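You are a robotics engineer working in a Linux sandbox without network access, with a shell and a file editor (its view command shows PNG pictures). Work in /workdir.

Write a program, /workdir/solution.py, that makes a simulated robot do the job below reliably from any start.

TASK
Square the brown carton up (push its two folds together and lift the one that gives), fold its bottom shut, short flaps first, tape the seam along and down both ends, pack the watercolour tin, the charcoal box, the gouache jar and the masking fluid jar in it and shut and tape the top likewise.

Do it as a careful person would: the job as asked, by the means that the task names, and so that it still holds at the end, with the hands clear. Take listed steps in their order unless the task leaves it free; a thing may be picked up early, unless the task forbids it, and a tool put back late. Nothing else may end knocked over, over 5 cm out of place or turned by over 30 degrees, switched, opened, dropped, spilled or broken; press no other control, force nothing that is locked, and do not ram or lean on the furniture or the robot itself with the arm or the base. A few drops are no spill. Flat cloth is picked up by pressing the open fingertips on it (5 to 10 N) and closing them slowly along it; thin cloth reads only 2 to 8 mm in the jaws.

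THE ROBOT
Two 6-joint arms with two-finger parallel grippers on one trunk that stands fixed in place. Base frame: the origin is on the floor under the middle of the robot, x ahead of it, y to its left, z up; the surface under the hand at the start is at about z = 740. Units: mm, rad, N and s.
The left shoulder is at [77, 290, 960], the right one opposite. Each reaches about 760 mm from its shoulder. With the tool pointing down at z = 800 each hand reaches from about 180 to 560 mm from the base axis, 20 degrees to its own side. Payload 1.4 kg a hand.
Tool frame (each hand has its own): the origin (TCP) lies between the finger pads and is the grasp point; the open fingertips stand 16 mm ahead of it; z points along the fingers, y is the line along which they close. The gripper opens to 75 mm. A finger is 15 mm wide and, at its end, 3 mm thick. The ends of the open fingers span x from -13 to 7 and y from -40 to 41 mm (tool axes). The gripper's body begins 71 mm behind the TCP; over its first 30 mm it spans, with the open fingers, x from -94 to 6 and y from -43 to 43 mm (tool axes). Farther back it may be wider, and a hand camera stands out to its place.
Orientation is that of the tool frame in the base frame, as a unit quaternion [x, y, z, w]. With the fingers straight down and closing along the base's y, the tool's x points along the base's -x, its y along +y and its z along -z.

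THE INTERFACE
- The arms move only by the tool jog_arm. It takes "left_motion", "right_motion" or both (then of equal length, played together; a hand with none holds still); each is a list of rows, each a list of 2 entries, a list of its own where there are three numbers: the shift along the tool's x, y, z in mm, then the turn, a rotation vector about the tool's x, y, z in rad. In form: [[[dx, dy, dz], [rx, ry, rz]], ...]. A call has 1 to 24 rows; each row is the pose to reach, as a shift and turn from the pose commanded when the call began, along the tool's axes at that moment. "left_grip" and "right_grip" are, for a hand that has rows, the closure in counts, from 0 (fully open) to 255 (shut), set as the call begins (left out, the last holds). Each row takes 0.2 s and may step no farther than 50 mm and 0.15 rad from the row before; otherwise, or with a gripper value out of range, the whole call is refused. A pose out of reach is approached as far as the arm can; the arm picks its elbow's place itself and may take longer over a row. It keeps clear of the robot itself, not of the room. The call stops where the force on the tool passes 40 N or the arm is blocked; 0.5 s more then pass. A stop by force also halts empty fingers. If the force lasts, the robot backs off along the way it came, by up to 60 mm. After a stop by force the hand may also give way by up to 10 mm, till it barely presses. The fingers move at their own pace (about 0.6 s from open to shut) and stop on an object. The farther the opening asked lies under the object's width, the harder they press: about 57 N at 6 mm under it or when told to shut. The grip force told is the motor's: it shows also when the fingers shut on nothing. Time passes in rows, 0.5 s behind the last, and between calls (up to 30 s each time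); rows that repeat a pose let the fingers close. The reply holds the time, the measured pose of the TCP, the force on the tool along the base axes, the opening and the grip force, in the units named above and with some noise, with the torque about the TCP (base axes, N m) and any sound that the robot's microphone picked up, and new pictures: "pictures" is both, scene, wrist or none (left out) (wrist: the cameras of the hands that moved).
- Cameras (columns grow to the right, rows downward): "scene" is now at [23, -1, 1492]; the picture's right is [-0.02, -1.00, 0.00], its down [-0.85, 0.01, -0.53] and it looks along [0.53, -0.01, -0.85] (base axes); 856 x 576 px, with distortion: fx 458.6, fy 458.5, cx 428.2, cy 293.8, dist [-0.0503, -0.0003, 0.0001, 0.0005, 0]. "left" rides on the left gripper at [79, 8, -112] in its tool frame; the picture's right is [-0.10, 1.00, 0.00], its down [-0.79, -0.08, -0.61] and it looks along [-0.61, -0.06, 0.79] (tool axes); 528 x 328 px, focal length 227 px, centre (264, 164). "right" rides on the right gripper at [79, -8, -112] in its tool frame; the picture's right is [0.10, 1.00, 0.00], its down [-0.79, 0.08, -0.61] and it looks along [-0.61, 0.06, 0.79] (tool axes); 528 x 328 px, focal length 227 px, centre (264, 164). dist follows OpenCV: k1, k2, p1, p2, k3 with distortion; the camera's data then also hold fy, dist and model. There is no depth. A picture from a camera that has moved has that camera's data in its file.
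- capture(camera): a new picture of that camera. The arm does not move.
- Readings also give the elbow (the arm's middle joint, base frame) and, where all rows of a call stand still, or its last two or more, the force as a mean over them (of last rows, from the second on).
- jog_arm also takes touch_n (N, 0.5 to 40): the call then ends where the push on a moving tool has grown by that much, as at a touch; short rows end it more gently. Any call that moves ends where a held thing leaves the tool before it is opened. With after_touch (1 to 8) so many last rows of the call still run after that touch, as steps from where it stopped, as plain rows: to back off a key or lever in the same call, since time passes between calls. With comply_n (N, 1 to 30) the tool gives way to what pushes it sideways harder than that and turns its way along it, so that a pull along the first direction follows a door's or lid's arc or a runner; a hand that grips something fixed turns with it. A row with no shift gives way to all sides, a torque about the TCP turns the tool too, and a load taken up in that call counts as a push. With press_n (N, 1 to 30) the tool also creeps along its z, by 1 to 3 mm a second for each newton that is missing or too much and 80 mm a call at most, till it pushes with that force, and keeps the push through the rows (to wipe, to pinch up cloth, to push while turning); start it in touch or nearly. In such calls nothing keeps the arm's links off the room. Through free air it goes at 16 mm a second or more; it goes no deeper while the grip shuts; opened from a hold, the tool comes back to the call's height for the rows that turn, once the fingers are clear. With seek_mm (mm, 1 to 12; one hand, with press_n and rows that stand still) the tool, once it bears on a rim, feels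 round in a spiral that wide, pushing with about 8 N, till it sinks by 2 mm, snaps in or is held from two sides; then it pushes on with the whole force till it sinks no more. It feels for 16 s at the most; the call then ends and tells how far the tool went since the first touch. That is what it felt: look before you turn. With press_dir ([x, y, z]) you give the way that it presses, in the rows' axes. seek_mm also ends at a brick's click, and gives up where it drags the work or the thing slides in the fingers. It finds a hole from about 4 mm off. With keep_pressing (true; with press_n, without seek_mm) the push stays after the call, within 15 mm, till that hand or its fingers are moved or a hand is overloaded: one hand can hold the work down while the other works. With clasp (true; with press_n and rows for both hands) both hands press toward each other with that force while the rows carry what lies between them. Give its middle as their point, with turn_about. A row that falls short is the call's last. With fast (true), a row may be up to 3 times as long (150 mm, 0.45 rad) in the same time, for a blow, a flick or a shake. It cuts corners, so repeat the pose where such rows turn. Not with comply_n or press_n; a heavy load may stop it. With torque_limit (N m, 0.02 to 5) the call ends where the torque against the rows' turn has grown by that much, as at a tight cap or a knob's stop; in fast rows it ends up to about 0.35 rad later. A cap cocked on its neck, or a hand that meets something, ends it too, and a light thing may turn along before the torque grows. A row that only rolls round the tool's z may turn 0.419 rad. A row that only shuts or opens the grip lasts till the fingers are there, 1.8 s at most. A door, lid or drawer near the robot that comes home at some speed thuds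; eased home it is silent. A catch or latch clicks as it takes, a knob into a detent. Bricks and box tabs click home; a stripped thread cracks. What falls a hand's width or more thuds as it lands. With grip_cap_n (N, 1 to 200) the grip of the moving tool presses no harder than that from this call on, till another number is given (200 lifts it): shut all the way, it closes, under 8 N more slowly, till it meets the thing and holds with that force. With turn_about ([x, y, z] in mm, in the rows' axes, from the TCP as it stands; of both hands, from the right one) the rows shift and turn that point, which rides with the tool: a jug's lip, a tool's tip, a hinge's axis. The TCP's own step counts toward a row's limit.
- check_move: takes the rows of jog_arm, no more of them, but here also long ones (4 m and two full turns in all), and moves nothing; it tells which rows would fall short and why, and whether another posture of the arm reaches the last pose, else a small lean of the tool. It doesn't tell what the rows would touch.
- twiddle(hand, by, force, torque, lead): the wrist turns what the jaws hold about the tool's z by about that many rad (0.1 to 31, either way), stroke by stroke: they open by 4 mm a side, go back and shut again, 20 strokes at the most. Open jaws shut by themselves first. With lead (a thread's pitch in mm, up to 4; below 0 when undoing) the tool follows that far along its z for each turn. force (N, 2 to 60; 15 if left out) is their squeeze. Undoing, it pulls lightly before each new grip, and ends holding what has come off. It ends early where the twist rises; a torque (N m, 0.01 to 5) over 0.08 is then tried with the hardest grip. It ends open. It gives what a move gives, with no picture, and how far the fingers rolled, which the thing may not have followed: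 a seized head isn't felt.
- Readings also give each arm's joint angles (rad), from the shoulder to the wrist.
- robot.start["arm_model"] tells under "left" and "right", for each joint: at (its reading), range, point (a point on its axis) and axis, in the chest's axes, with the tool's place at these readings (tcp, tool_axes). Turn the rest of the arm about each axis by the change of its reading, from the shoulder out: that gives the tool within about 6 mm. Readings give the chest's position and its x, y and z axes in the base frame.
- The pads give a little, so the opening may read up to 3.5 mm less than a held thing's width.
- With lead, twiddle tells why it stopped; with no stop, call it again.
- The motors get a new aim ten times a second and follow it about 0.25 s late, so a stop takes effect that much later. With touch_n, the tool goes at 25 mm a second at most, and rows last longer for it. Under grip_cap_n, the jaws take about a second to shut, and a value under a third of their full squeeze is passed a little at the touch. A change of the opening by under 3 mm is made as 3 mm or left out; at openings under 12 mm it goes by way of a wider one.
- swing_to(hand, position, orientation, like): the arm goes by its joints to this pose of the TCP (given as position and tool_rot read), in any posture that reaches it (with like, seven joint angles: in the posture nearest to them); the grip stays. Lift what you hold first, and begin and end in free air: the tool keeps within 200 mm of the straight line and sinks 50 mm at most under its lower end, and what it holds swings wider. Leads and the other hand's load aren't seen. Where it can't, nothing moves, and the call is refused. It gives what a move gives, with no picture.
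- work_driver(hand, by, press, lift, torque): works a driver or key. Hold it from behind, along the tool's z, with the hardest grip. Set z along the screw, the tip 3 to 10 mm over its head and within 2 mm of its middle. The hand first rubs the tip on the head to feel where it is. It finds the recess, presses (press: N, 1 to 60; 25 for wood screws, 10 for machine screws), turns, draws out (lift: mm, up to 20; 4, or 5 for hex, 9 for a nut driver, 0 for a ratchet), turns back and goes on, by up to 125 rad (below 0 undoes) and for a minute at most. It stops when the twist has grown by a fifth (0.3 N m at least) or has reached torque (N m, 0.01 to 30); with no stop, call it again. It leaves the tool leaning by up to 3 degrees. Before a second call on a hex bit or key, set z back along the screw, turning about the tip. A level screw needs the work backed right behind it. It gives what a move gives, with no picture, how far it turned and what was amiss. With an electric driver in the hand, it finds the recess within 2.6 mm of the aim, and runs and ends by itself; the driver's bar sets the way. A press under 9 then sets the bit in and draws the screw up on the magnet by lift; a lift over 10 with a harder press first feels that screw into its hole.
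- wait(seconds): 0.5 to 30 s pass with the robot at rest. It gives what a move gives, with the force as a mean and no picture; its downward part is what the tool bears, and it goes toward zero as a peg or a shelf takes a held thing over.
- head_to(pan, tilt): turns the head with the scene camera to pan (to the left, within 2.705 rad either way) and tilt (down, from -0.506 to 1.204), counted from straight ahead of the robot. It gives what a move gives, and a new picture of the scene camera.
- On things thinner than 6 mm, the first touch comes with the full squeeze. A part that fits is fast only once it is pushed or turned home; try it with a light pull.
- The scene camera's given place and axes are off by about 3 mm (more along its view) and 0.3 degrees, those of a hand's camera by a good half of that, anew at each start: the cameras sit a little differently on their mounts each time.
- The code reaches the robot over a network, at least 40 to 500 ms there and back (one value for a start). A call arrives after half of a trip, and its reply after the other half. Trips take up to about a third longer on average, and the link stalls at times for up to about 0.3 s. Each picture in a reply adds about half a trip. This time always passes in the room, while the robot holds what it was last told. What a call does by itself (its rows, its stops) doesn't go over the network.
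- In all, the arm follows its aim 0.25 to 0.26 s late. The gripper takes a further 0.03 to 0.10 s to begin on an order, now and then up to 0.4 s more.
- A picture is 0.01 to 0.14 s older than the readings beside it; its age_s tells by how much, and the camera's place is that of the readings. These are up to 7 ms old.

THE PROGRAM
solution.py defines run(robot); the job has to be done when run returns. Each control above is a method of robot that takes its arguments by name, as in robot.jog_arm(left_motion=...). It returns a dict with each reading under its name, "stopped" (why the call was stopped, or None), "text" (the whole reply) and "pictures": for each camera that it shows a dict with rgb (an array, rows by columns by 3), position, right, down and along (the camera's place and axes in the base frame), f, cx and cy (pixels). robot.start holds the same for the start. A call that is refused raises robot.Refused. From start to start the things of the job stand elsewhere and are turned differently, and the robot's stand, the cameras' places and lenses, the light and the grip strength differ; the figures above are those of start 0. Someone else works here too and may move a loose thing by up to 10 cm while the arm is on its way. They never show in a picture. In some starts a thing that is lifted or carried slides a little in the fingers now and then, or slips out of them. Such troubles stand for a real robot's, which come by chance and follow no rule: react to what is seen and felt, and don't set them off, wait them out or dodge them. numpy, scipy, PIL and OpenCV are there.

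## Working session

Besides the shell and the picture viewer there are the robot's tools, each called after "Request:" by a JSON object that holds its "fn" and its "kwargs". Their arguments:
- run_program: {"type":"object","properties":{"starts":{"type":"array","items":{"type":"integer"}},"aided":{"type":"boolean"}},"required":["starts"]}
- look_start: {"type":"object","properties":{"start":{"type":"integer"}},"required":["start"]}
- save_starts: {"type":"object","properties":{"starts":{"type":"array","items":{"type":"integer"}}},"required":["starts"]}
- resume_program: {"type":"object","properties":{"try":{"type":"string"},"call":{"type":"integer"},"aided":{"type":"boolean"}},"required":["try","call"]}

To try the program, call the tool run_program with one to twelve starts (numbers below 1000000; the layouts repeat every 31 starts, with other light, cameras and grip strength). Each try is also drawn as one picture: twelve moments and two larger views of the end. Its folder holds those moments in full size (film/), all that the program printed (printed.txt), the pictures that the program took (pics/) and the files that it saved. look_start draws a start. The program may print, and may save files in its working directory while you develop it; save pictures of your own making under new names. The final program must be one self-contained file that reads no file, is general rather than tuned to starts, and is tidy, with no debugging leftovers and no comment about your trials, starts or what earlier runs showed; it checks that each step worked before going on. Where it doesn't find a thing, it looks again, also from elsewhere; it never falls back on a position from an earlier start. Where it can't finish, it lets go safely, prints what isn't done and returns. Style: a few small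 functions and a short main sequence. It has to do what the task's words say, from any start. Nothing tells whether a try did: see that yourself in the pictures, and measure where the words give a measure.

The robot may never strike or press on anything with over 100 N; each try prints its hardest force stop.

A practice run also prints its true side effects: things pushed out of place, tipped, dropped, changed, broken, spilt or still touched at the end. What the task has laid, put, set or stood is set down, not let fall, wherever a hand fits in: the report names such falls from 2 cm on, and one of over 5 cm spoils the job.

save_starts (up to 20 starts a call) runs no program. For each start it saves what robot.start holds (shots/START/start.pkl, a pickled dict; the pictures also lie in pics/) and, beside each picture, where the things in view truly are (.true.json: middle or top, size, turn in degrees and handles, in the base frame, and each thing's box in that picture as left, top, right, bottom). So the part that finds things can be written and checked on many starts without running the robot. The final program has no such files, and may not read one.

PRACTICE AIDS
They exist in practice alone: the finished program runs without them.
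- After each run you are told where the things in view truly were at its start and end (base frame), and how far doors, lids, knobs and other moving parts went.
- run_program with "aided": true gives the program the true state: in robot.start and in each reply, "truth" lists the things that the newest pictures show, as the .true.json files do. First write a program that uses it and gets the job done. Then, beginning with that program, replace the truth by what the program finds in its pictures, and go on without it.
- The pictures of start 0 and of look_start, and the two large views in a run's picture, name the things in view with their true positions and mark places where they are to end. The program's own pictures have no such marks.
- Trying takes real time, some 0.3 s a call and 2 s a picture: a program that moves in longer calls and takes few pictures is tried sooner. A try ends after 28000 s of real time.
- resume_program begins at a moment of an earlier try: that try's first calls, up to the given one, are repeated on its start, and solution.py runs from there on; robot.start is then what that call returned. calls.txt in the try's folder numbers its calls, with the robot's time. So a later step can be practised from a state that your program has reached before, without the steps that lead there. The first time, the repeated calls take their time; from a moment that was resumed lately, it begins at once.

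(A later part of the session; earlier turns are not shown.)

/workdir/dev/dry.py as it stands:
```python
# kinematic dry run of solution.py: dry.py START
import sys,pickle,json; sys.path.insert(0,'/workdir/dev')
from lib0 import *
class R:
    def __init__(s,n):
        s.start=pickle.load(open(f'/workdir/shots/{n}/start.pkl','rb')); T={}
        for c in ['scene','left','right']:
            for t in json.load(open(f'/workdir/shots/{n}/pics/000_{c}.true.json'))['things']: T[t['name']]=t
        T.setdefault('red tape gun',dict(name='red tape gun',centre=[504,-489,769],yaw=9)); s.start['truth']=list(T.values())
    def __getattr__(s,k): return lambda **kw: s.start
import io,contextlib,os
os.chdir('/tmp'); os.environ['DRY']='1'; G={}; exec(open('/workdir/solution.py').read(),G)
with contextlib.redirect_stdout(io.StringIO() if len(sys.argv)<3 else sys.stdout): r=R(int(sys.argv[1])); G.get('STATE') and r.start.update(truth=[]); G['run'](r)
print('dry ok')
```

```bash
cd /workdir; cat src/a_math.py src/b_arm.py src/c_rig.py
```

```text
import itertools

import cv2
import numpy as np
from scipy.optimize import least_squares
from scipy.spatial.transform import Rotation

TABLE = 740.0
X, Y, UP = np.eye(3)


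class Trouble(Exception):
    """A step did not go as it should."""


# ---------------------------------------------------------------- poses (4 x 4, mm)

def unit(v):
    return np.asarray(v, float) / np.linalg.norm(v)


def shift(x=0.0, y=0.0, z=0.0):
    T = np.eye(4)
    T[:3, 3] = x, y, z
    return T


def spin(axis, angle):
    """Turn about a coordinate axis, in rad; an array of angles gives an array of poses."""
    c, s = np.cos(angle), np.sin(angle)
    i, j = (axis + 1) % 3, (axis + 2) % 3
    T = np.zeros(np.shape(angle) + (4, 4))
    T[..., axis, axis] = T[..., 3, 3] = 1
    T[..., i, i] = T[..., j, j] = c
    T[..., j, i], T[..., i, j] = s, -s
    return T


def Rx(degrees):
    return spin(0, np.radians(degrees))


def Ry(degrees):
    return spin(1, np.radians(degrees))


def Rz(degrees):
    return spin(2, np.radians(degrees))


def sin(degrees):
    return np.sin(np.radians(degrees))


def cos(degrees):
    return np.cos(np.radians(degrees))


def turn(vector):
    T = np.eye(4)
    T[:3, :3] = Rotation.from_rotvec(vector).as_matrix()
    return T


def turn_of(T):
    return Rotation.from_matrix(T[:3, :3]).as_rotvec()


def pointing(z, x=None, y=None):
    """Orientation with the given z axis, and its x (or y) axis as near as can be to the given one."""
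    z = unit(z)
    x = np.cross(y, z) if x is None else np.asarray(x, float)
    x = unit(x - z * (x @ z))
    T = np.eye(4)
    T[:3, :3] = np.column_stack([x, np.cross(z, x), z])
    return T


def heading(azimuth, pitch):
    """Direction with this azimuth, pitched down."""
    return np.array([cos(pitch) * cos(azimuth), cos(pitch) * sin(azimuth), -sin(pitch)])


def at(T, points):
    return np.asarray(points, float) @ T[:3, :3].T + T[:3, 3]


def inv(T):
    return np.linalg.inv(T)


def up(T, height):
    return shift(z=height) @ T


def blend(A, B, s):
    T = A @ turn(s * turn_of(inv(A) @ B))
    T[:3, 3] = A[:3, 3] + s * (B[:3, 3] - A[:3, 3])
    return T


def apart(A, B):
    """Distance (mm) and angle (rad) between two poses."""
    return np.linalg.norm(A[:3, 3] - B[:3, 3]), np.linalg.norm(turn_of(inv(A) @ B))


def spot(x, y, yaw=0.0):
    """A frame on the table."""
    return shift(x, y, TABLE) @ Rz(yaw)


def yaw_of(T):
    return np.degrees(np.arctan2(T[1, 0], T[0, 0]))


def wrap(angle, period=360):
    return (angle + period / 2) % period - period / 2


class Box:
    """A block given by a frame and its extent along that frame's axes."""

    def __init__(self, frame, xs, ys, zs):
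        self.frame, self.span = frame, np.sort([xs, ys, zs]).astype(float)

    def corners(self):
        return at(self.frame, list(itertools.product(*self.span)))

    def distance(self, points):
        local = (points - self.frame[:3, 3]) @ self.frame[:3, :3]
        out = np.maximum(self.span[:, 0] - local, local - self.span[:, 1])
        return np.linalg.norm(np.maximum(out, 0), axis=-1) + np.minimum(out.max(-1), 0)


# ---------------------------------------------------------------- the arms

LIMITS = np.array([[-2.583, 3.019], [-1.535, 2.059], [0.3, 3.054], [-1.535, 1.535], [0.035, 3.106], [-2.059, 2.059]])
STIFFNESS = np.array([80, 80, 80, 10, 10, 10.0])
FRICTION = np.array([5, 20, 14, 11, 9, 10]) * 1e-3
TIP = np.array([0, 0, 14.0])
ASIDE = np.array([-1.05, 0.15, 1.55, 1.2, 1.571, 0.0])


def links(side, q):
    """Frames of the six joints and of the tool. side is +1 for the left arm, -1 for the right."""
    q = np.moveaxis(np.asarray(q, float), -1, 0)
    steps = [shift(60, 300 * side, 960) @ spin(2, -side * q[0]), shift(20) @ spin(1, q[1]),
             shift(z=264) @ spin(1, q[2] - np.pi / 2), shift(245, 0, 60) @ spin(1, q[3]),
             shift(74) @ spin(2, side * (q[4] - np.pi / 2)), spin(0, -side * q[5]), Ry(90) @ shift(44, 0, 166.3)]
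    return list(itertools.accumulate(steps, np.matmul))


def joints(side, T):
    """Joint angles for a tool pose, or None where the arm is too short."""
    wrist = at(T, [-44, 0, -166.3]) - [60, 300 * side, 960]
    yaw = np.arctan2(wrist[1], wrist[0])
    M = spin(2, -yaw) @ T @ Ry(-90)
    swing, pitch = np.arcsin(np.clip(M[1, 0], -1, 1)), np.arctan2(-M[2, 0], M[0, 0])
    N = spin(2, -swing) @ spin(1, -pitch) @ M
    r, h = np.hypot(*wrist[:2]) - 20 - 74 * np.cos(pitch), wrist[2] + 74 * np.sin(pitch)
    fore = np.hypot(245, 60)
    c = (r * r + h * h - 264 ** 2 - fore ** 2) / (2 * 264 * fore)
    if abs(c) > 1:
        return None
    bend = np.arccos(c)
    q1 = np.arctan2(r, h) - np.arctan2(fore * np.sin(bend), 264 + fore * c)
    q2 = bend + np.arctan2(60, 245)
    return np.array([-side * yaw, q1, q2, pitch - q1 - q2 + np.pi / 2, np.pi / 2 + side * swing,
                     -side * np.arctan2(N[2, 1], N[1, 1])])


def torques(side, q, force, point):
    """Joint torques (N m) that go with a force at a point given in the tool's frame."""
    frames = links(side, q)
    axes = [-side * UP, Y, Y, Y, side * UP, -side * X]
    where = at(frames[-1], point)
    return np.array([F[:3, :3] @ a @ np.cross(where - F[:3, 3], force) for F, a in zip(frames, axes)]) / 1000


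class Arm:
    """One arm: maps true poses to commands, allowing for its calibration, friction and softness."""

    def __init__(self, name):
        self.name, self.side = name, 1 if name == "left" else -1
        self.offset, self.base = np.zeros(6), np.eye(4)
        self.camera = self.tint = self.push = self.weight = None
        self.load = []

    def read(self, reply):
        self.q = np.delete(reply[self.name + "_joint angles"], 2)
        self.width = reply[self.name + "_width"]

    def anchor(self):
        """Take the measured pose as the commanded one, as the robot does after a stop."""
        self.command, self.want, self.goal = links(self.side, self.q)[-1], self.q, self.pose
        self.sense, self.bias = np.zeros(6), np.zeros(6)

    def frames(self, q):
        return [self.base @ F for F in links(self.side, q + self.offset)]

    @property
    def pose(self):
        return self.frames(self.q)[-1]

    def solve(self, T):
        q = joints(self.side, inv(self.base) @ T)
        return None if q is None else q - self.offset

    def slack(self, T):
        """How far (rad) a pose keeps from the joints' limits; negative if it is out of reach."""
        q = self.solve(T)
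        return -1.0 if q is None else min((q - LIMITS[:, 0]).min(), (LIMITS[:, 1] - q).min())

    def aim(self, T):
        """The pose to command next so that the tool gets to T, pushing as told."""
        if self.slack(T) < -0.06:
            raise Trouble(f"the {self.name} hand can't reach {T[:3, 3].round()}")
        q = self.solve(T)
        self.sense = np.clip(self.sense + (q - self.want) / 0.003, -1, 1)
        self.bias = self.bias * np.exp(-np.abs(q - self.want) / 0.15)
        self.want, self.goal = q, T
        give = sum(torques(self.side, q, *f) for f in (self.push, self.weight) if f) / STIFFNESS
        q = np.clip(q + self.bias + FRICTION * self.sense + give, LIMITS[:, 0] + 0.004, LIMITS[:, 1] - 0.004)
        return links(self.side, q)[-1]

    def correct(self):
        error = self.want - self.q
        large = np.abs(error) > np.array([2, 2, 2, 4, 4, 6]) * 1e-3
        self.sense = np.where(large, np.sign(error), self.sense)
        self.bias = self.bias + error * large

    def balls(self, q):
        """Centres and radii of balls that cover the arm, the hand and its load."""
        w, s = self.width / 2, self.side
        finger = [(-3, w + 3, 8, 10), (-9, w + 6, -12, 16), (-18, w + 9, -36, 24), (-18, w + 6, -64, 26),
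                  (-64, w + 6, -68, 28), (-72, 22, -80, 24)]
        hand = finger + [(x, -y, z, r) for x, y, z, r in finger] + list(self.load)
        hand += [(-44, 0, -115, 35), (-44, 0, -165, 35), (10, 0, -108, 16), (45, 0, -114, 16), (90, 8 * s, -120, 23)]
        parts = {1: [(0, 0, z, 45) for z in (0, 70, 140, 200, 264)],
                 2: [(x, 0, 60, 42) for x in (30, 90, 145, 195, 245)],
                 3: [(74, 0, 66, 42), (20, 0, 50, 36)], 6: hand}
        frames = self.frames(q)
        centres = [np.array(b)[:, :3] @ np.swapaxes(frames[i][..., :3, :3], -1, -2) + frames[i][..., None, :3, 3]
                   for i, b in parts.items()]
        return np.concatenate(centres, -2), np.concatenate([np.array(b)[:, 3] for b in parts.values()])

    def clearance(self, q, boxes, other=None, other_q=None):
        """Least distance from the boxes and from the other arm, for each of the postures."""
        centres, radii = self.balls(q)
        gaps = [(box.distance(centres[..., 3:, :]) - radii[3:]).min(-1) for box in boxes]
        if other:
            theirs, sizes = other.balls(other.q if other_q is None else other_q)
            between = np.linalg.norm(centres[..., :, None, :] - theirs[..., None, :, :], axis=-1)
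            gaps.append((between - radii[:, None] - sizes).min((-1, -2)))
        return np.min(gaps, 0)


def line(postures, step=0.05):
    """Closely spaced postures along straight lines through the given ones."""
    legs = [np.linspace(a, b, 2 + int(np.abs((b - a) * [1.5, 1.5, 1.5, 1, 1, 0.6]).max() / step))[1:]
            for a, b in zip(postures, postures[1:])]
    return np.vstack([postures[0], *legs])


def plan(arm, goal, boxes, other, margin=22):
    """A way in joint space that keeps clear of the boxes and the other arm."""
    start = arm.want
    ends = arm.clearance(np.array([start, goal]), boxes, other)

    def free(way):
        q = line(way)
        need = np.minimum(margin, np.minimum(ends[0] - 2 + 25 * np.linalg.norm(q - start, axis=1),
                                             ends[1] - 2 + 25 * np.linalg.norm(q - goal, axis=1)))
        return all((arm.clearance(q[k], boxes, other) >= need[k]).all() for k in (np.s_[2::5], np.s_[:]))

    def retreats(q):
        T = arm.frames(q)[-1]
        poses = [up(T @ shift(z=-back), rise) for back, rise in ((0, 60), (60, 0), (40, 80), (0, 140))]
        return [[]] + [[arm.solve(P)] for P in poses if arm.slack(P) > 0]

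    random = np.random.default_rng(0)
    middles = [[]] + [[np.clip(start + (goal - start) * random.random() + random.normal(0, spread, 6),
                               LIMITS[:, 0] + 0.1, LIMITS[:, 1] - 0.1)] for spread in np.linspace(0.1, 0.7, 60)]
    ways = [[start, *a, *m, *b, goal] for a in retreats(start) if free([start, *a, *a[:1], start])
            for b in retreats(goal) if free([goal, *b, *b[:1], goal]) for m in middles]
    for way in sorted(ways, key=lambda w: np.linalg.norm(np.diff(w, axis=0), axis=1).sum()):
        if free(way):
            return line(way)
    raise Trouble(f"no free way for the {arm.name} hand")


# ---------------------------------------------------------------- moving

def spaced(ways, step, angle):
    """Fill in poses so that no hand's step is longer than given; all ways end up equally long."""
    count = max(map(len, ways.values()))
    ways = {arm: way + way[-1:] * (count - len(way)) for arm, way in ways.items()}
    rows = {arm: [] for arm in ways}
    for i in range(count - 1):
        parts = max(max(np.divide(apart(*way[i:i + 2]), (step, angle))) for way in ways.values())
        parts = max(1, int(np.ceil(parts - 1e-6)))
        for arm, way in ways.items():
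            rows[arm] += [blend(way[i], way[i + 1], (j + 1) / parts) for j in range(parts)]
    return rows


class Rig:
    """The robot with its two arms, and what is known of the room."""

    def __init__(self, robot):
        self.robot, self.heard = robot, []
        self.left, self.right = self.arms = Arm("left"), Arm("right")
        self.fixed = [Box(np.eye(4), (-100, 1500), (-1500, 1500), (0, TABLE)),
                      Box(np.eye(4), (-200, 135), (-215, 215), (0, 930)),
                      Box(np.eye(4), (-100, 70), (-70, 70), (0, 1600))]
        self.things, self.head, self.tint = the_things(), np.eye(4), None
        self.front = self.left_edge = None
        self.known = set()
        for arm in self.arms:
            arm.read(robot.start)
            arm.anchor()
            arm.camera = inv(arm.pose) @ camera_of(robot.start["pictures"][arm.name])

    @property
    def carton(self):
        return self.things["carton"]

    def other(self, arm):
        return self.right if arm is self.left else self.left

    def boxes(self, but=()):
        return self.fixed + [box for name in sorted(self.known - set(but)) for box in self.things[name].boxes()]

    def call(self, control, **arguments):
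        reply = getattr(self.robot, control)(**arguments)
        self.heard += [sound.strip() for sound in (reply.get("heard") or "").split(",") if sound]
        if "left_width" in reply:
            for arm in self.arms:
                arm.read(reply)
        return reply

    def look(self, arm=None):
        """A view from a hand's camera, or from the head's."""
        name = arm.name if arm else "scene"
        picture = self.call("capture", camera=name)["pictures"][name]
        camera = arm.pose @ arm.camera if arm else camera_of(picture) @ self.head
        view = View(picture, camera, self.arms, (arm or self).tint)
        (arm or self).tint = view.tint
        return view

    def send(self, commands, grips=None, **options):
        rows = spaced({arm: [arm.command] + way for arm, way in commands.items()}, 49, 0.148)
        for arm, width in (grips or {}).items():
            options[arm.name + "_grip"] = round(255 * (1 - width / 75))
        for first in range(0, max(map(len, rows.values())), 24):
            for arm, way in rows.items():
                steps = [inv(arm.command) @ T for T in way[first:first + 24]]
                options[arm.name + "_motion"] = [[T[:3, 3].tolist(), turn_of(T).tolist()] for T in steps]
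                arm.command = way[first:first + 24][-1]
            reply = self.call("jog_arm", **options)
            why = reply["stopped"] or next((key for key in reply if "out of reach" in key or "short" in key), None)
            if why:
                for arm in rows:
                    arm.push = None
                    arm.anchor()
                raise Trouble(f"a move ended early: {why}")

    def move(self, ways, step=25, angle=0.09, hold=1, settle=0, grips=None):
        """Straight lines through the poses (one, or a list) given for each arm."""
        ways = {arm: [arm.goal] + (way if isinstance(way, list) else [way]) for arm, way in ways.items()}
        commands = {arm: [arm.aim(T) for T in way] for arm, way in spaced(ways, step, angle).items()}
        self.send({arm: way + way[-1:] * hold for arm, way in commands.items()}, grips)
        for _ in range(settle):
            for arm in ways:
                arm.correct()
            self.send({arm: [arm.aim(arm.goal)] * 2 for arm in ways})

    def grip(self, widths):
        self.move({arm: arm.goal for arm in widths}, hold=3, grips=widths)

    def travel(self, goals, grips=None, **options):
        """Go through free air to a pose or a posture for each arm, round whatever is in the way."""
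        postures = {}
        for arm, goal in goals.items():
            if goal.ndim == 2 and arm.slack(goal) < -0.06:
                raise Trouble(f"the {arm.name} hand can't reach {goal[:3, 3].round()}")
            postures[arm] = arm.solve(goal) if goal.ndim == 2 else goal
            arm.push, arm.width = None, max(arm.width, (grips or {}).get(arm, 0))
        if len(goals) == 2:
            ways = {arm: plan(arm, q, self.boxes(), None) for arm, q in postures.items()}
            count = max(map(len, ways.values()))
            ways = {arm: way[np.linspace(0, len(way) - 1, count).round().astype(int)] for arm, way in ways.items()}
            gaps = self.left.clearance(ways[self.left], [], self.right, ways[self.right])
            if gaps.min() >= min(22, gaps[0] - 2, gaps[-1] - 2):
                return self.follow(ways, grips=grips, **options)
        for arm in sorted(goals, key=lambda a: -a.clearance(postures[a], [], self.other(a))):
            grip = {arm: grips[arm]} if arm in (grips or {}) else None
            self.follow({arm: plan(arm, postures[arm], self.boxes(), self.other(arm))}, grips=grip, **options)

    def follow(self, ways, **options):
        poses = {arm: arm.frames(way)[-1] for arm, way in ways.items()}
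        count, kept = max(map(len, ways.values())), [0]
        for i in range(1, count - 1):
            if any(max(np.divide(apart(way[kept[-1]], way[i + 1]), (44, 0.13))) > 1 for way in poses.values()):
                kept.append(i)
        self.move({arm: list(way[kept[1:] + [-1]]) for arm, way in poses.items()}, 46, 0.14, **options)
```

```bash
cd /workdir; cat src/d_view.py src/e_things.py
```

```text
# ---------------------------------------------------------------- seeing

def camera_of(picture):
    T = shift(*picture["position"])
    T[:3, :3] = np.column_stack([picture["right"], picture["down"], picture["along"]])
    return T


class View:
    """A picture, with its camera's pose and its colours as seen against the table's."""

    def __init__(self, picture, camera, arms, tint=None):
        self.lens = {key: picture[key] for key in ("f", "fy", "cx", "cy", "dist") if picture.get(key) is not None}
        self.camera = camera
        red, green, blue = np.moveaxis(np.log(cv2.GaussianBlur(np.float32(picture["rgb"]), (0, 0), 0.6) + 6), -1, 0)
        warm, greenish = red - blue, green - (red + blue) / 2
        self.hidden = np.zeros(warm.shape, np.uint8)
        for arm in arms:
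            self.hide(*arm.balls(arm.q))
        self.tint = self.table_tint(warm, greenish) if tint is None else tint
        warm, greenish, light = warm - self.tint[0], greenish - self.tint[1], (red + green + blue) / 3
        light = light - np.median(light)
        self.colours = {"card": np.clip((warm - 0.16) / 0.4, 0, 1) * (greenish > -0.12),
                        "tape": np.clip((warm - 0.85) / 0.3, 0, 1),
                        "not blue": np.clip(warm, -0.6, 0.1) / 0.8 + light / 2,
                        "light": light / 0.9,
                        "paper": light / 0.6 + np.clip(warm, 0, 0.25) / 0.4,
                        "yellow": np.clip((greenish - 0.12) / 0.25, 0, 1),
                        "pink": np.clip((-greenish - 0.04) / 0.12, 0, 1) * (warm < 0.95),
                        "red": np.clip((-greenish - 0.05) / 0.3, 0, 1)}

    def table_tint(self, warm, greenish):
        points = np.stack([*np.mgrid[380:600:10, -600:120:10], np.full((22, 72), TABLE)], -1)
        pixels = self.project(points)[self.visible(self.project(points))]
        warm, greenish = self.sample(warm, pixels), self.sample(greenish, pixels)
        bare = warm < np.percentile(warm, 30)
        return np.median(warm[bare]), np.median(greenish[bare])

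    def project(self, points, camera=None):
        local = at(inv(self.camera if camera is None else camera), points)
        depth = np.maximum(local[..., 2], 10)
        x, y = np.clip(local[..., 0] / depth, -20, 20), np.clip(local[..., 1] / depth, -20, 20)
        k1, k2, p1, p2, k3 = self.lens.get("dist", np.zeros(5))
        r = np.minimum(x * x + y * y, 2.5)
        gain = 1 + r * (k1 + r * (k2 + r * k3))
        x, y = x * gain + 2 * p1 * x * y + p2 * (r + 2 * x * x), y * gain + p1 * (r + 2 * y * y) + 2 * p2 * x * y
        f = self.lens["f"]
        return np.stack([self.lens["cx"] + f * x, self.lens["cy"] + self.lens.get("fy", f) * y], -1) - 0.5

    def hide(self, centres, radii):
        around = np.array([(cos(a), sin(a), 0) for a in range(0, 360, 30)])
        for centre, radius in zip(centres, radii):
            sight = centre - self.camera[:3, 3]
            if sight @ self.camera[:3, 2] > radius + 5:
                rim = centre + 1.1 * radius * at(pointing(sight, x=self.camera[:3, 0]), around)
                cv2.fillConvexPoly(self.hidden, cv2.convexHull(np.int32(self.project(rim))), 1)

    @staticmethod
    def sample(image, pixels):
        grid = np.float32(pixels).reshape(len(pixels), -1, 2)
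        values = cv2.remap(image, grid, None, cv2.INTER_LINEAR, borderMode=cv2.BORDER_REPLICATE)
        return values.reshape(pixels.shape[:-1])

    def visible(self, pixels):
        inside = ((pixels > 2) & (pixels < np.array(self.hidden.shape[::-1]) - 3)).all(-1)
        return inside & (self.sample(self.hidden, pixels) == 0)

    def plan_view(self, colour, xs, ys, height):
        """The colour as it lies on a level plane (rows along x), and where that is in sight."""
        points = np.stack(np.broadcast_arrays(xs[:, None], ys[None], height), -1)
        pixels = self.project(points)
        return self.sample(self.colours[colour], pixels), self.visible(pixels)


def outline(view, camera, parts):
    """Places on the silhouette of convex parts: two corners' numbers, a share between them, the outward normal."""
    first, hulls, places = 0, [], []
    for part in parts:
        pixels = np.float32(view.project(part, camera))
        order = cv2.convexHull(pixels, returnPoints=False)[:, 0]
        along = np.roll(pixels[order], -1, 0) - pixels[order]
        lengths = np.linalg.norm(along, axis=1) + 1e-6
        normals = along[:, ::-1] * [1, -1] / lengths[:, None]
        hulls.append((normals, (normals * pixels[order]).sum(1)))
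        for i, j, length, normal in zip(order, np.roll(order, -1), lengths, normals):
            count = int(min(length / 5 + (0.6 if len(part) > 8 else 0), 30))
            places += [(first + i, first + j, (k + 0.5) / count, *normal) for k in range(count)]
        first += len(part)
    places = np.array(places).reshape(-1, 5)
    outside = view.project(points_at(parts, places), camera) + 1.5 * places[:, 3:]
    covered = np.any([(outside @ normals.T < offsets).all(1) for normals, offsets in hulls], 0)
    return places[~covered]


def points_at(parts, places):
    corners, share = np.vstack(parts), places[:, 2:3]
    return corners[places[:, 0].astype(int)] * (1 - share) + corners[places[:, 1].astype(int)] * share


def edges(view, camera, parts, colour, reach):
    """Seek the colour's edge near the silhouette. Gives the places in sight, the edge's pixels and where it shows."""
    places = outline(view, camera, parts)
    pixels = view.project(points_at(parts, places), camera)
    if len(places):
        seen = view.visible(pixels)
        places, pixels = places[seen], pixels[seen]
    if not len(places):
        return places, pixels, np.zeros(0, bool)
    offsets = np.arange(-reach - 2.5, reach + 2.6, 0.5)
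    profile = view.sample(view.colours[colour], pixels[:, None] + offsets[:, None] * places[:, None, 3:])
    step = sum(profile[:, 5 - k:-5 - k] - profile[:, 5 + k:profile.shape[1] - 5 + k] for k in (2, 3, 4)) / 3
    offsets = offsets[5:-5]
    best = (np.minimum(step, 1.5) - 0.3 * np.abs(offsets) / reach).argmax(1)
    weights = np.maximum(step, 0) ** 3 * (np.abs(offsets - offsets[best, None]) <= 2) + 1e-9
    found = pixels + ((weights * offsets).sum(1) / weights.sum(1))[:, None] * places[:, 3:]
    return places, found, (step[np.arange(len(best)), best] > 0.4) & view.visible(found)


def fit(scene, guess, spread, reaches, start=None):
    """Adjust numbers till silhouettes lie on their edges. scene(numbers) lists (view, camera, parts, colour).

    Gives the numbers and, for each entry of the scene, how many places match and how many are in sight."""
    guess, spread = np.array(guess, float), np.array(spread, float)
    numbers, free = np.array(guess if start is None else start), np.flatnonzero(spread)
    for reach in reaches:
        matches = [edges(*entry, reach) for entry in scene(numbers)]

        def misses(values):
            return [((view.project(points_at(parts, places[good]), camera) - found[good]) * places[good, 3:]).sum(1)
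                    for (view, camera, parts, _), (places, found, good) in zip(scene(values), matches)]

        miss = np.concatenate(misses(numbers))
        slopes = np.array([np.concatenate(misses(numbers + 0.01 * spread[i] * (np.arange(len(guess)) == i))) - miss
                           for i in free]).T / 0.01
        change = np.zeros(len(free))
        for scale in np.geomspace(reach, max(0.7, reach / 8), 6):
            weighted = slopes.T * 0.25 / (1 + ((miss + slopes @ change) / scale) ** 2)
            change = np.linalg.solve(weighted @ slopes + np.eye(len(free)),
                                     -weighted @ miss - (numbers - guess)[free] / spread[free])
        numbers[free] += change * spread[free]
    return numbers, [((np.abs(m) < 2).sum(), len(match[0])) for m, match in zip(misses(numbers), matches)]


def table_edges(view):
    """The x of the table's front edge and the y of its left edge."""
    def first_line(xs, ys, axis):
        maps = [view.plan_view(colour, xs, ys, TABLE)[0] for colour in ("light", "paper")]
        steps = sum(np.abs(np.take(m, range(3, m.shape[axis]), axis) - np.take(m, range(m.shape[axis] - 3), axis))
                    for m in maps)
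        lines = np.percentile(steps, 35, axis=1 - axis)
        first = np.argmax(lines > 0.12 + 2 * np.median(lines[:20]))
        return (xs, ys)[axis][first + 2 + lines[first:first + 4].argmax()]

    front = first_line(np.arange(440, 130, -2.0), np.arange(-640, 90, 5.0), 0)
    return front, first_line(np.arange(front + 20, front + 560, 5.0), np.arange(60, 480, 2.0), 1)


def search(view, thing, yaws, low, high):
    """Slide and turn the thing's silhouette between two corners on the table; gives the best x, y and yaw."""
    eye, cell = view.camera[:3, 3], thing.blur / 2
    state = thing.state.copy()
    level = np.vstack(thing.parts(state))[:, 2].mean()
    stencils = []
    for state[2] in yaws:
        stencils.append([((eye + (p - eye) * ((level - eye[2]) / (p[:, 2:] - eye[2])))[:, :2] - state[:2]) / cell
                         for p in thing.parts(state)])
    half = int(min(max(np.abs(np.vstack(s)).max() for s in stencils), 200)) + 6
    xs, ys = (np.arange(a - half * cell, b + (half + 1) * cell, cell) for a, b in zip(low, high))
    image, seen = view.plan_view(thing.colour, xs, ys, level)
    filled = cv2.GaussianBlur(image * seen, (0, 0), 4) / (cv2.GaussianBlur(np.float32(seen), (0, 0), 4) + 1e-3)
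    image = np.where(seen, image, filled)
    best = []
    for yaw, polygons in zip(yaws, stencils):
        mask = np.zeros((2 * half + 1,) * 2, np.float32)
        for polygon in polygons:
            cv2.fillConvexPoly(mask, cv2.convexHull(np.int32((polygon[:, ::-1] + half) * 16)), 1, shift=4)
        mask -= cv2.GaussianBlur(mask, (0, 0), 2)
        score = cv2.matchTemplate(image, mask / np.abs(mask).sum(), cv2.TM_CCORR)
        i, j = np.unravel_index(score.argmax(), score.shape)
        best.append((score[i, j], xs[i + half], ys[j + half], yaw))
    return max(best)[1:]


# ---------------------------------------------------------------- the things on the table

def ring(x, y, z, radius):
    return np.array([(x + radius * cos(a), y + radius * sin(a), z) for a in range(0, 360, 20)])


def patch(xs, ys, z):
    return np.array([(x, y, z) for x in xs for y in ys], float)


class Thing:
    """Something on the table: its state begins with x, y and yaw; its marks are convex parts of one colour."""

    def __init__(self, colour, marks, blocks, period, blur):
        self.colour, self.marks, self.blocks, self.period, self.blur = colour, marks, blocks, period, blur
        self.state = np.array([450.0, -100, 0])
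        self.spread = [20, 20, 10 if period else 0]

    @property
    def frame(self):
        return spot(*self.state[:3])

    def parts(self, state):
        return [at(spot(*state[:3]), mark) for mark in self.marks]

    def boxes(self):
        return [Box(self.frame, *block) for block in self.blocks]


class Item(Thing):
    """A thing to pack. Its length lies along its x; a jar has no period."""

    def __init__(self, length, width, height, colour, label=None):
        mark = patch((-label[0] / 2, label[0] / 2), (-label[1] / 2, label[1] / 2), height) if label else None
        marks = [mark] if label else [np.vstack([ring(0, 0, z, 21.3) for z in (height - 13.5, height)])]
        block = (-length / 2, length / 2), (-width / 2, width / 2), (0, height)
        super().__init__(colour, marks, [block], 180 if label else 0, 4)
        self.length, self.width, self.height = length, width, height


class Carton(Thing):
    """State: x, y, yaw, the angle between its walls, and how far the flaps at its near or upper end are folded in:
    the short one at +y, the short one at -y, the long one at +x (or on top) and the other long one."""

    LENGTH, WIDTH, FLAP, BOARD = 200, 140, 70, 3.6

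    def __init__(self):
        super().__init__("card", [], [], 180, 10)
        self.state = np.array([450.0, -200, 0, 2, 0, 0, 0, 0])
        self.spread = [20, 20, 10, 0, 0, 0, 0, 0]
        self.standing = self.sealed = False

    def panels(self, state):
        """Walls and flaps. Lying, the tube's axis is the carton's x; standing, its z."""
        side = self.WIDTH * np.array([-cos(state[3]), sin(state[3])])
        b = -(side + [self.LENGTH, 0]) / 2
        a, c, d = b + [self.LENGTH, 0], b + side, -b
        walls = (a, d, 47, state[4]), (c, b, 47, state[5]), (d, c, 51, state[6]), (b, a, 51, state[7])
        half, panels = self.BOARD / 2, []
        for start, end, hinge, fold in walls:
            length = np.linalg.norm(end - start)
            wall = shift(0, *start) @ Rx(np.degrees(np.arctan2(*(end - start)[::-1]))) @ shift(z=-half)
            flap = (0, self.FLAP), (2, length - 2), (-half, half)
            panels += [(wall, (-hinge, hinge), (0, length), (-half, half)),
                       (wall @ shift(-hinge) @ Ry(180 + fold), *flap),
                       (wall @ shift(hinge) @ Ry(-90 * self.sealed), *flap)]
        height = (53 if self.sealed else 121) if self.standing else -b[1] + self.BOARD
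        frame = spot(*state[:3]) @ shift(z=height) @ Ry(90 * self.standing)
        return [Box(frame @ T, *extent) for T, *extent in panels]

    def parts(self, state):
        return [panel.corners() for panel in self.panels(state)]

    def boxes(self):
        return self.panels(self.state)


def the_things():
    handle = Box(np.eye(4), (-151, -24), (-27, -8.5), (11.5, 42.5))
    gun = Thing("red", [ring(36.3, 9.3, 52.5, 36), handle.corners()],
                [((-20, 92), (-46, 64), (0, 58)), ((-153, -20), (-29, -6), (0, 46)), ((60, 155), (-64, -15), (0, 58))],
                360, 8)
    return {"carton": Carton(), "tape gun": gun,
            "watercolour tin": Item(115, 50, 22, "not blue", (105, 39.5)),
            "charcoal box": Item(110, 36, 26, "light", (100, 28.5)),
            "gouache jar": Item(45, 45, 42, "yellow"),
            "masking fluid jar": Item(41, 41, 42, "pink")}


ITEMS = "watercolour tin", "charcoal box", "gouache jar", "masking fluid jar"
```

```bash
cd /workdir; cat src/f_find.py src/g_items.py src/z_dev.py; cat x/core.py; cat x/dry.py
```

```text
# ---------------------------------------------------------------- finding things

def match(views, thing, guess, spread):
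    """Fit a thing to the views; gives its state and the share of its outline that matches."""
    state, counts = fit(lambda x: [(view, view.camera, thing.parts(x), thing.colour) for view in views],
                        guess, spread, (12, 8, 5, 3, 3))
    matched, seen = np.sum(counts, 0)
    whole = len(outline(views[0], views[0].camera, thing.parts(state)))
    return state, matched / max(seen, 0.4 * whole, 8)


def sight(rig, name, views, spread=None, reach=130):
    """Update a thing from the views: where it should be, or else within reach of there."""
    thing = rig.things[name]
    spread = thing.spread if spread is None else spread
    state, share = match(views, thing, thing.state, spread) if name in rig.known else (None, 0)
    if share < 0.8 and reach:
        low = np.maximum(thing.state[:2] - reach, (rig.front, -760))
        high = np.minimum(thing.state[:2] + reach, (rig.front + 470, rig.left_edge - 10))
        yaws = thing.state[2] + (np.arange(-thing.period / 2, thing.period / 2, 4) if thing.period else np.zeros(1))
        guess = np.r_[search(views[0], thing, yaws, low, high), thing.state[3:]]
        state, share = max((state, share), match(views, thing, guess, spread), key=lambda result: result[1])
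    if share < 0.62:
        return False
    thing.state = state
    rig.known.add(name)
    return True


def find(rig, name, spread=None):
    """Look for a thing: from the head, then with the arms out of the way, then from the hands."""
    if not sight(rig, name, [rig.look()], spread):
        rig.travel({arm: ASIDE for arm in rig.arms})
        if not sight(rig, name, [rig.look()], spread, reach=600):
            middle = np.r_[rig.things[name].state[:2], TABLE]
            for arm in rig.arms:
                for posture in outlooks(rig, arm, middle, 2):
                    rig.travel({arm: posture})
                    if sight(rig, name, [rig.look(arm)], spread, reach=300):
                        return rig.things[name]
                rig.travel({arm: ASIDE})
            raise Trouble(f"the {name} can't be found")
    return rig.things[name]


def outlooks(rig, arm, middle, count):
    """Postures, as unlike as can be, in which the hand's camera looks at a point from its own side."""
    random, found = np.random.default_rng(1), []
    for distance in np.linspace(270, 720, 2500):
        way = heading(random.uniform(-110, 30) * arm.side, random.uniform(35, 88))
        eye = shift(*(middle - way * distance)) @ pointing(way, x=np.cross(UP, way))
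        T = eye @ Rz(random.uniform(-100, 100)) @ Rx(-8) @ inv(arm.camera)
        if arm.slack(T) > 0.2 and 850 < T[2, 3] < 1080:
            found.append(arm.solve(T))
    found = np.array(found)
    centres, radii = arm.balls(found)
    own_side = (arm.side * (centres[..., 1] - np.clip(middle[1], -120, 0)) - radii).min(-1) > 15
    found = found[own_side & (arm.clearance(found, rig.boxes()) > 45)][:90]
    chosen = list(found[:1])
    while 0 < len(chosen) < count:
        chosen.append(found[np.linalg.norm(found[:, None] - chosen, axis=2).min(1).argmax()])
    order = [arm.q]
    while chosen:
        order.append(chosen.pop(int(np.linalg.norm(chosen - order[-1], axis=1).argmin())))
    return order[1:]


def face_carton(view, carton):
    """Turn the flat carton's frame so that its +y points to the fold next to the slits in its upper side."""
    def brightness(y):
        strips = [[(x, y + dy, 11) for x in (-105, -90, -75, -60, 60, 75, 90, 105)] for dy in range(-8, 9)]
        return view.sample(view.colours["light"], view.project(at(carton.frame, strips))).mean(1).min()

    carton.state[2] = wrap(carton.state[2] + 180 * (brightness(-33) < brightness(33)))


def survey(rig):
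    """Find the table, the leaflet that stands on it, and the things of the job."""
    rig.travel({arm: ASIDE for arm in rig.arms})
    rig.call("head_to", pan=-0.08, tilt=1.0)
    view = rig.look()
    rig.front, rig.left_edge = table_edges(view)
    leaflet = Thing("paper", [np.vstack([patch([0], (-210, 210), 0), patch([150], (-210, 210), 265)])], [], 360, 10)
    leaflet.state[:2] = rig.front + 400, -200
    sheet = spot(*search(view, leaflet, np.arange(-24, 25, 2), (rig.front + 300, -450), (rig.front + 520, 0)))
    rig.fixed.append(Box(sheet @ Ry(29.5), (-4, 200), (-215, 215), (-10, 310)))
    rig.things["tape gun"].state[1] = -500
    for name in rig.things:
        if not sight(rig, name, [view], reach=450):
            find(rig, name)
    face_carton(view, rig.carton)
    rig.fixed.append(Box(np.eye(4), (rig.front, 1200), (-1500, rig.things["tape gun"].state[1] - 165), (0, 930)))
    return view


def calibrate(rig, head_view):
    """Fit the arms' joint offsets and the cameras' mounts to views of the things from many postures."""
    middle, shots = np.r_[rig.carton.state[:2], TABLE], []
    for postures in zip(*(outlooks(rig, arm, middle, 6) for arm in rig.arms)):
        rig.travel(dict(zip(rig.arms, postures)), hold=4)
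        shots += [(rig.look(arm), arm, arm.q) for arm in rig.arms]
    things = list(rig.things.values())

    def nudge(x):
        return shift(*x[:3]) @ turn(x[3:])

    def own(x, arm):
        return np.split(x[6:21] if arm is rig.left else x[21:36], (6, 9))

    def scene(x, count):
        cameras = [(head_view, head_view.camera @ nudge(x[:6]))]
        for view, arm, q in shots:
            offset, base, mount = own(x, arm)
            cameras.append((view, shift(*base) @ links(arm.side, q + offset)[-1] @ arm.camera @ nudge(mount)))
        parts = [thing.parts(np.r_[x[36 + 3 * i:39 + 3 * i], thing.state[3:]]) for i, thing in enumerate(things[:count])]
        return [(view, camera, p, thing.colour) for view, camera in cameras for p, thing in zip(parts, things)]

    arm_spread = [0.012, 0.012, 0.015, 0.04, 0.03, 0.05, 10, 4, 3] + [1.5] * 3 + [0.003] * 3
    guess = np.concatenate([np.zeros(36)] + [thing.state[:3] for thing in things])
    spread = np.concatenate([[3, 3, 4] + [0.005] * 3, arm_spread, arm_spread] + [thing.spread[:3] for thing in things])
    x, _ = fit(lambda x: scene(x, 1), guess, spread * (np.arange(len(guess)) < 39), (40, 28, 18, 10, 6))
    x, counts = fit(lambda x: scene(x, len(things)), guess, spread, (8, 5, 3, 3), x)
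    matched, seen = np.sum(counts[::len(things)], 0)
    if matched < 0.8 * seen:
        raise Trouble("the views of the hands and the head don't agree")
    rig.head = rig.head @ nudge(x[:6])
    for arm in rig.arms:
        arm.offset, base, mount = own(x, arm)
        arm.base, arm.camera = shift(*base), arm.camera @ nudge(mount)
        arm.goal = arm.frames(arm.want)[-1]
    for i, thing in enumerate(things):
        thing.state[:3] = x[36 + 3 * i:39 + 3 * i]


# ---------------------------------------------------------------- picking and placing

def lowest(arm, T, width):
    """How far the fingertips, and how far the rest of the hand, reach below the TCP."""
    tips = Box(T, (-13, 7), (-width / 2 - 3, width / 2 + 3), (15, 16))
    rest = [Box(T, (-62, 7), (-width / 2 - 25, width / 2 + 25), (-71, -58)), Box(T, (-94, 6), (-43, 43), (-88, -71)),
            Box(T, (77, 103), (8 * arm.side - 13, 8 * arm.side + 13), (-133, -107))]
    return T[2, 3] - tips.corners()[:, 2].min(), T[2, 3] - min(box.corners()[:, 2].min() for box in rest)


def grasps(arm, item):
    """Ways to take an item, the plainest first: the tool's pose in the item's frame as it shuts, and once shut."""
    if item.period:
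        choices = itertools.product((0, 180), (0, -20, 20, -38, 38), (0, -14, 14, -28, 28), (0, -12, 12))
    else:
        choices = itertools.product(range(0, 360, 15), [0], [0], (0, -12, 12))
    found = []
    for (azimuth, along, twist, tilt), pitch in itertools.product(choices, (-15, 0, 12, 24, 34, 42, 48, 52, 56, 60)):
        held = Rz(azimuth) @ shift(along) @ Ry(-pitch) @ pointing(-UP, x=-X)
        turned = Rz(azimuth) @ shift(along) @ Rz(twist) @ Ry(-pitch) @ pointing(-UP, x=-X) @ Rx(tilt)
        tips, rest = lowest(arm, turned, 75)
        height = max(tips + 4, rest + 5, item.height - 14)
        if height - lowest(arm, turned, -item.width)[0] < item.height - 12:
            cost = abs(pitch) / 40 + abs(along) / 40 + abs(twist) / 12 + abs(tilt) / 10
            found.append((cost, up(turned, height), up(held, height)))
    return [way[1:] for way in sorted(found, key=lambda way: way[0])]


def roomy(rig, arm, T, name, gap=0):
    """Whether the hand can be at a pose, and above it, without touching anything but the named thing."""
    poses = T, hover(T)
    if min(map(arm.slack, poses)) < 0.05:
        return False
    return arm.clearance(np.array([arm.solve(P) for P in poses]), rig.boxes(but=[name])[1:]).min() > gap


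def hover(T, height=65):
    return up(T @ shift(z=-0.4 * height), 0.7 * height)



# ======================================================================= DEV LAYER (not in the final program)
import pickle, os, base64, time, traceback
np.set_printoptions(precision=1, suppress=True, linewidth=220)
TRUTH = {}
DEV = dict(n=0, log=[], snaps={}, pics=0)


class Spy:
    def __init__(s, robot):
        s.robot, s.start = robot, robot.start
        s.Refused = getattr(robot, 'Refused', RuntimeError)
        s.note(robot.start)

    def note(s, r):
        DEV['last'] = r
        for t in r.get('truth', []):
            TRUTH[t['name'].replace('brown carton ', '')] = t

    def __getattr__(s, name):
        def call(**kw):
            r = getattr(s.robot, name)(**kw)
            DEV['n'] += 1
            s.note(r)
            small = {k: v for k, v in kw.items() if 'motion' not in k}
            DEV['log'].append((DEV['n'], name, small, {k: v for k, v in r.items() if k not in ('pictures', 'text')}))
            return r
        return call


def snap(rig, tag):
    robot, rig.robot = rig.robot, None
    DEV['snaps'][tag] = (DEV['n'], Pick((rig, TRUTH)))
    rig.robot = robot
    print('SNAP', tag, DEV['n'], 't=%.0f' % next((l[3]['clock'] for l in DEV['log'][::-1] if 'clock' in l[3]), 0))


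def show(rig, tag=''):
    o = f"{tag} #{DEV['n']}"
    I = lambda v: ','.join('%d' % round(x) for x in v)
    r = next((l[3] for l in DEV['log'][::-1] if 'clock' in l[3]), None)
    for a in rig.arms:
        T, G = a.pose, a.goal
        o += f" | {a.name[0]} p {I(T[:3,3])} off {I(T[:3,3]-G[:3,3])} deg {I(np.degrees(turn_of(T@inv(G))))} F {I(r[a.name+'_contact_force']) if r else ''} w {a.width:.0f}"
    print(o)


def dev_run(robot, main):
    spy = Spy(robot)
    if STATE:
        DEV['n'], blob = STATE[0], base64.b64decode(STATE[1])
        rig, old = Unpick(blob)
        TRUTH.update({**old, **TRUTH})
        rig.robot = spy
    else:
        rig = Rig(spy)
    try:
        main(rig)
    except Exception as e:
        print('ERR', repr(e), [f'{f.name}:{f.lineno}' for f in traceback.extract_tb(e.__traceback__)[1:]])
    finally:
        pickle.dump({k: v for k, v in DEV.items() if k != 'last'}, open('dev.pkl', 'wb'))
        print('cpu %.0f calls %d' % (time.process_time(), DEV['n']))


class _P(pickle.Pickler):
    def persistent_id(s, o):
        return o.__name__ if isinstance(o, type) and globals().get(o.__name__) is o and o.__module__ == Rig.__module__ else None


class _U(pickle.Unpickler):
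    def persistent_load(s, name):
        return globals()[name]


def Pick(o):
    import io
    f = io.BytesIO(); _P(f).dump(o); return f.getvalue()


def Unpick(b):
    import io
    return _U(io.BytesIO(b)).load()


# offline import of the program's parts
import glob,sys,pickle,json
for _f in sorted(glob.glob('/workdir/src/[a-z]_*.py')): exec(compile(open(_f).read(),_f,'exec'))
from PIL import Image,ImageDraw
def loadpic(f):
    f=f[:-4] if f.endswith('.png') else f
    c=json.load(open(f+'.json')); c['rgb']=np.array(Image.open(f+'.png').convert('RGB')); return c
def devlog(run): return pickle.load(open(glob.glob(f'/workdir/runs/{run}_*')[0]+'/dev.pkl','rb'))
def rundir(run): return glob.glob(f'/workdir/runs/{run}_*')[0]
def sheet(ims,cols,out='/workdir/x/a.png',scale=1):
    ims=[cv2.resize(i,None,fx=scale,fy=scale,interpolation=cv2.INTER_AREA) if scale!=1 else i for i in ims]
    ims=[np.dstack([i]*3) if i.ndim==2 else i for i in ims]
    h,w=max(i.shape[0] for i in ims),max(i.shape[1] for i in ims); S=np.zeros((h*-(-len(ims)//cols),w*cols,3),np.uint8)
    for k,i in enumerate(ims): S[k//cols*h:k//cols*h+i.shape[0],k%cols*w:k%cols*w+i.shape[1]]=i
    Image.fromarray(S).save(out)
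SURVEY=(0,1,2,3,4,5,7,8,10,12,14,19)
def truths(log):
    T={}
    for l in log:
        for t in l[3].get('truth',[]): T[t['name'].replace('brown carton ','')]=t
    return T
def true_states(T):
    o={}
    t=T['inside']; m=np.array([*t['top'][:2],0.])+45*heading(t['yaw']+90,0)+70*heading(t['yaw'],0); o['carton']=[m[0],m[1],t['yaw']+90]
    for k,n,d in (('gun','red tape gun',0),('watercolour tin',)*2+(90,),('charcoal box',)*2+(90,),('gouache jar',)*2+(0,),('masking fluid jar',)*2+(0,),('leaflet','carton leaflet',90)):
        if n in T: o[k]=[*T[n]['centre'][:2],T[n]['yaw']+d]
    return o
def draw(rgb,view,camera,parts,colour=None,k=1):
    places=outline(view,camera,parts)
    for p in view.project(points_at(parts,places),camera): cv2.circle(rgb,tuple(np.int32((p+.5)*k)),1,(0,255,0),-1)
def arms_at(reading):
    arms=Arm('left'),Arm('right')
    for a in arms: a.read(reading)
    return arms
def pictures(d):
    log=pickle.load(open(d+'/dev.pkl','rb'))['log']; out=[]; last=None
    F=[f for f in sorted(glob.glob(d+'/pics/*.png'),key=lambda f:int(os.path.basename(f).split('_')[0])) if not os.path.basename(f).startswith('000')]
    for n,name,kw,r in log:
        if 'left_width' in r: last=r
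        if name in ('capture','head_to'):
            f=F.pop(0); assert f.endswith(kw.get('camera','scene')+'.png'),(f,kw); out.append((n,kw.get('camera','scene'),f,last,r))
    return out,log
def survey(s,run='063'):
    P,log=pictures(f'/workdir/runs/{run}_start{s}')
    return [(c,loadpic(f),last) for n,c,f,last,r in P],truths(log)
def fake(n):
    st=pickle.load(open(f'/workdir/shots/{n}/start.pkl','rb')); tr=pickle.load(open('/workdir/x/lay.pkl','rb'))[n]
    class Ro: start=st
    rig=Rig(Ro()); fx,ly=tr['edges']; rig.front=50*round(fx/50); rig.left_edge=50*round(ly/50)
    if n in (6,15,17,20,27): rig.front,rig.left_edge={6:(250,250),15:(200,150),17:(250,200),20:(250,150),27:(350,350)}[n]
    tr.setdefault('gun',[rig.front+220,rig.left_edge-790,10]); tr['tape gun']=tr['gun']
    for k,t in rig.things.items(): t.state[:3]=tr[k]; rig.known.add(k)
    l=tr.get('leaflet',[rig.front+480,tr['carton'][1],0]); sheet_=spot(*l)@shift(-96)
    rig.fixed+=[Box(sheet_@Ry(29.5),(-4,200),(-215,215),(-10,310)),Box(np.eye(4),(rig.front,1200),(-1500,tr['gun'][1]-165),(0,930))]
    for a in rig.arms: a.q=ASIDE.copy(); a.anchor()
    return rig
# kinematic dry run of solution.py: dry.py START
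import sys,pickle,json,os,numpy as np
n=int(sys.argv[1]); G={'__name__':'sol'}; exec(compile(open('/workdir/solution.py').read(),'solution.py','exec'),G); os.chdir('/tmp')
class R:
    def __init__(s,n):
        s.start=pickle.load(open(f'/workdir/shots/{n}/start.pkl','rb')); T={}
        for c in ['scene','left','right']:
            for t in json.load(open(f'/workdir/shots/{n}/pics/000_{c}.true.json'))['things']: T[t['name']]=t
        s.start['truth']=[] if G['STATE'] else list(T.values()); s.t=0
    def __getattr__(s,k):
        def f(**kw):
            s.t+=0.2*max([len(v) for k,v in kw.items() if 'motion' in k]+[0])+.7; s.start['clock']=s.t
            return s.start
        return f
old=G['Arm'].read
def read(a,r):
    if hasattr(a,'want'): a.q=a.want
    else: old(a,r)
G['Arm'].read=read; G['DRY']=True
r=R(n); G['run'](r); print('dry ok, t=%.0f'%r.t)
```

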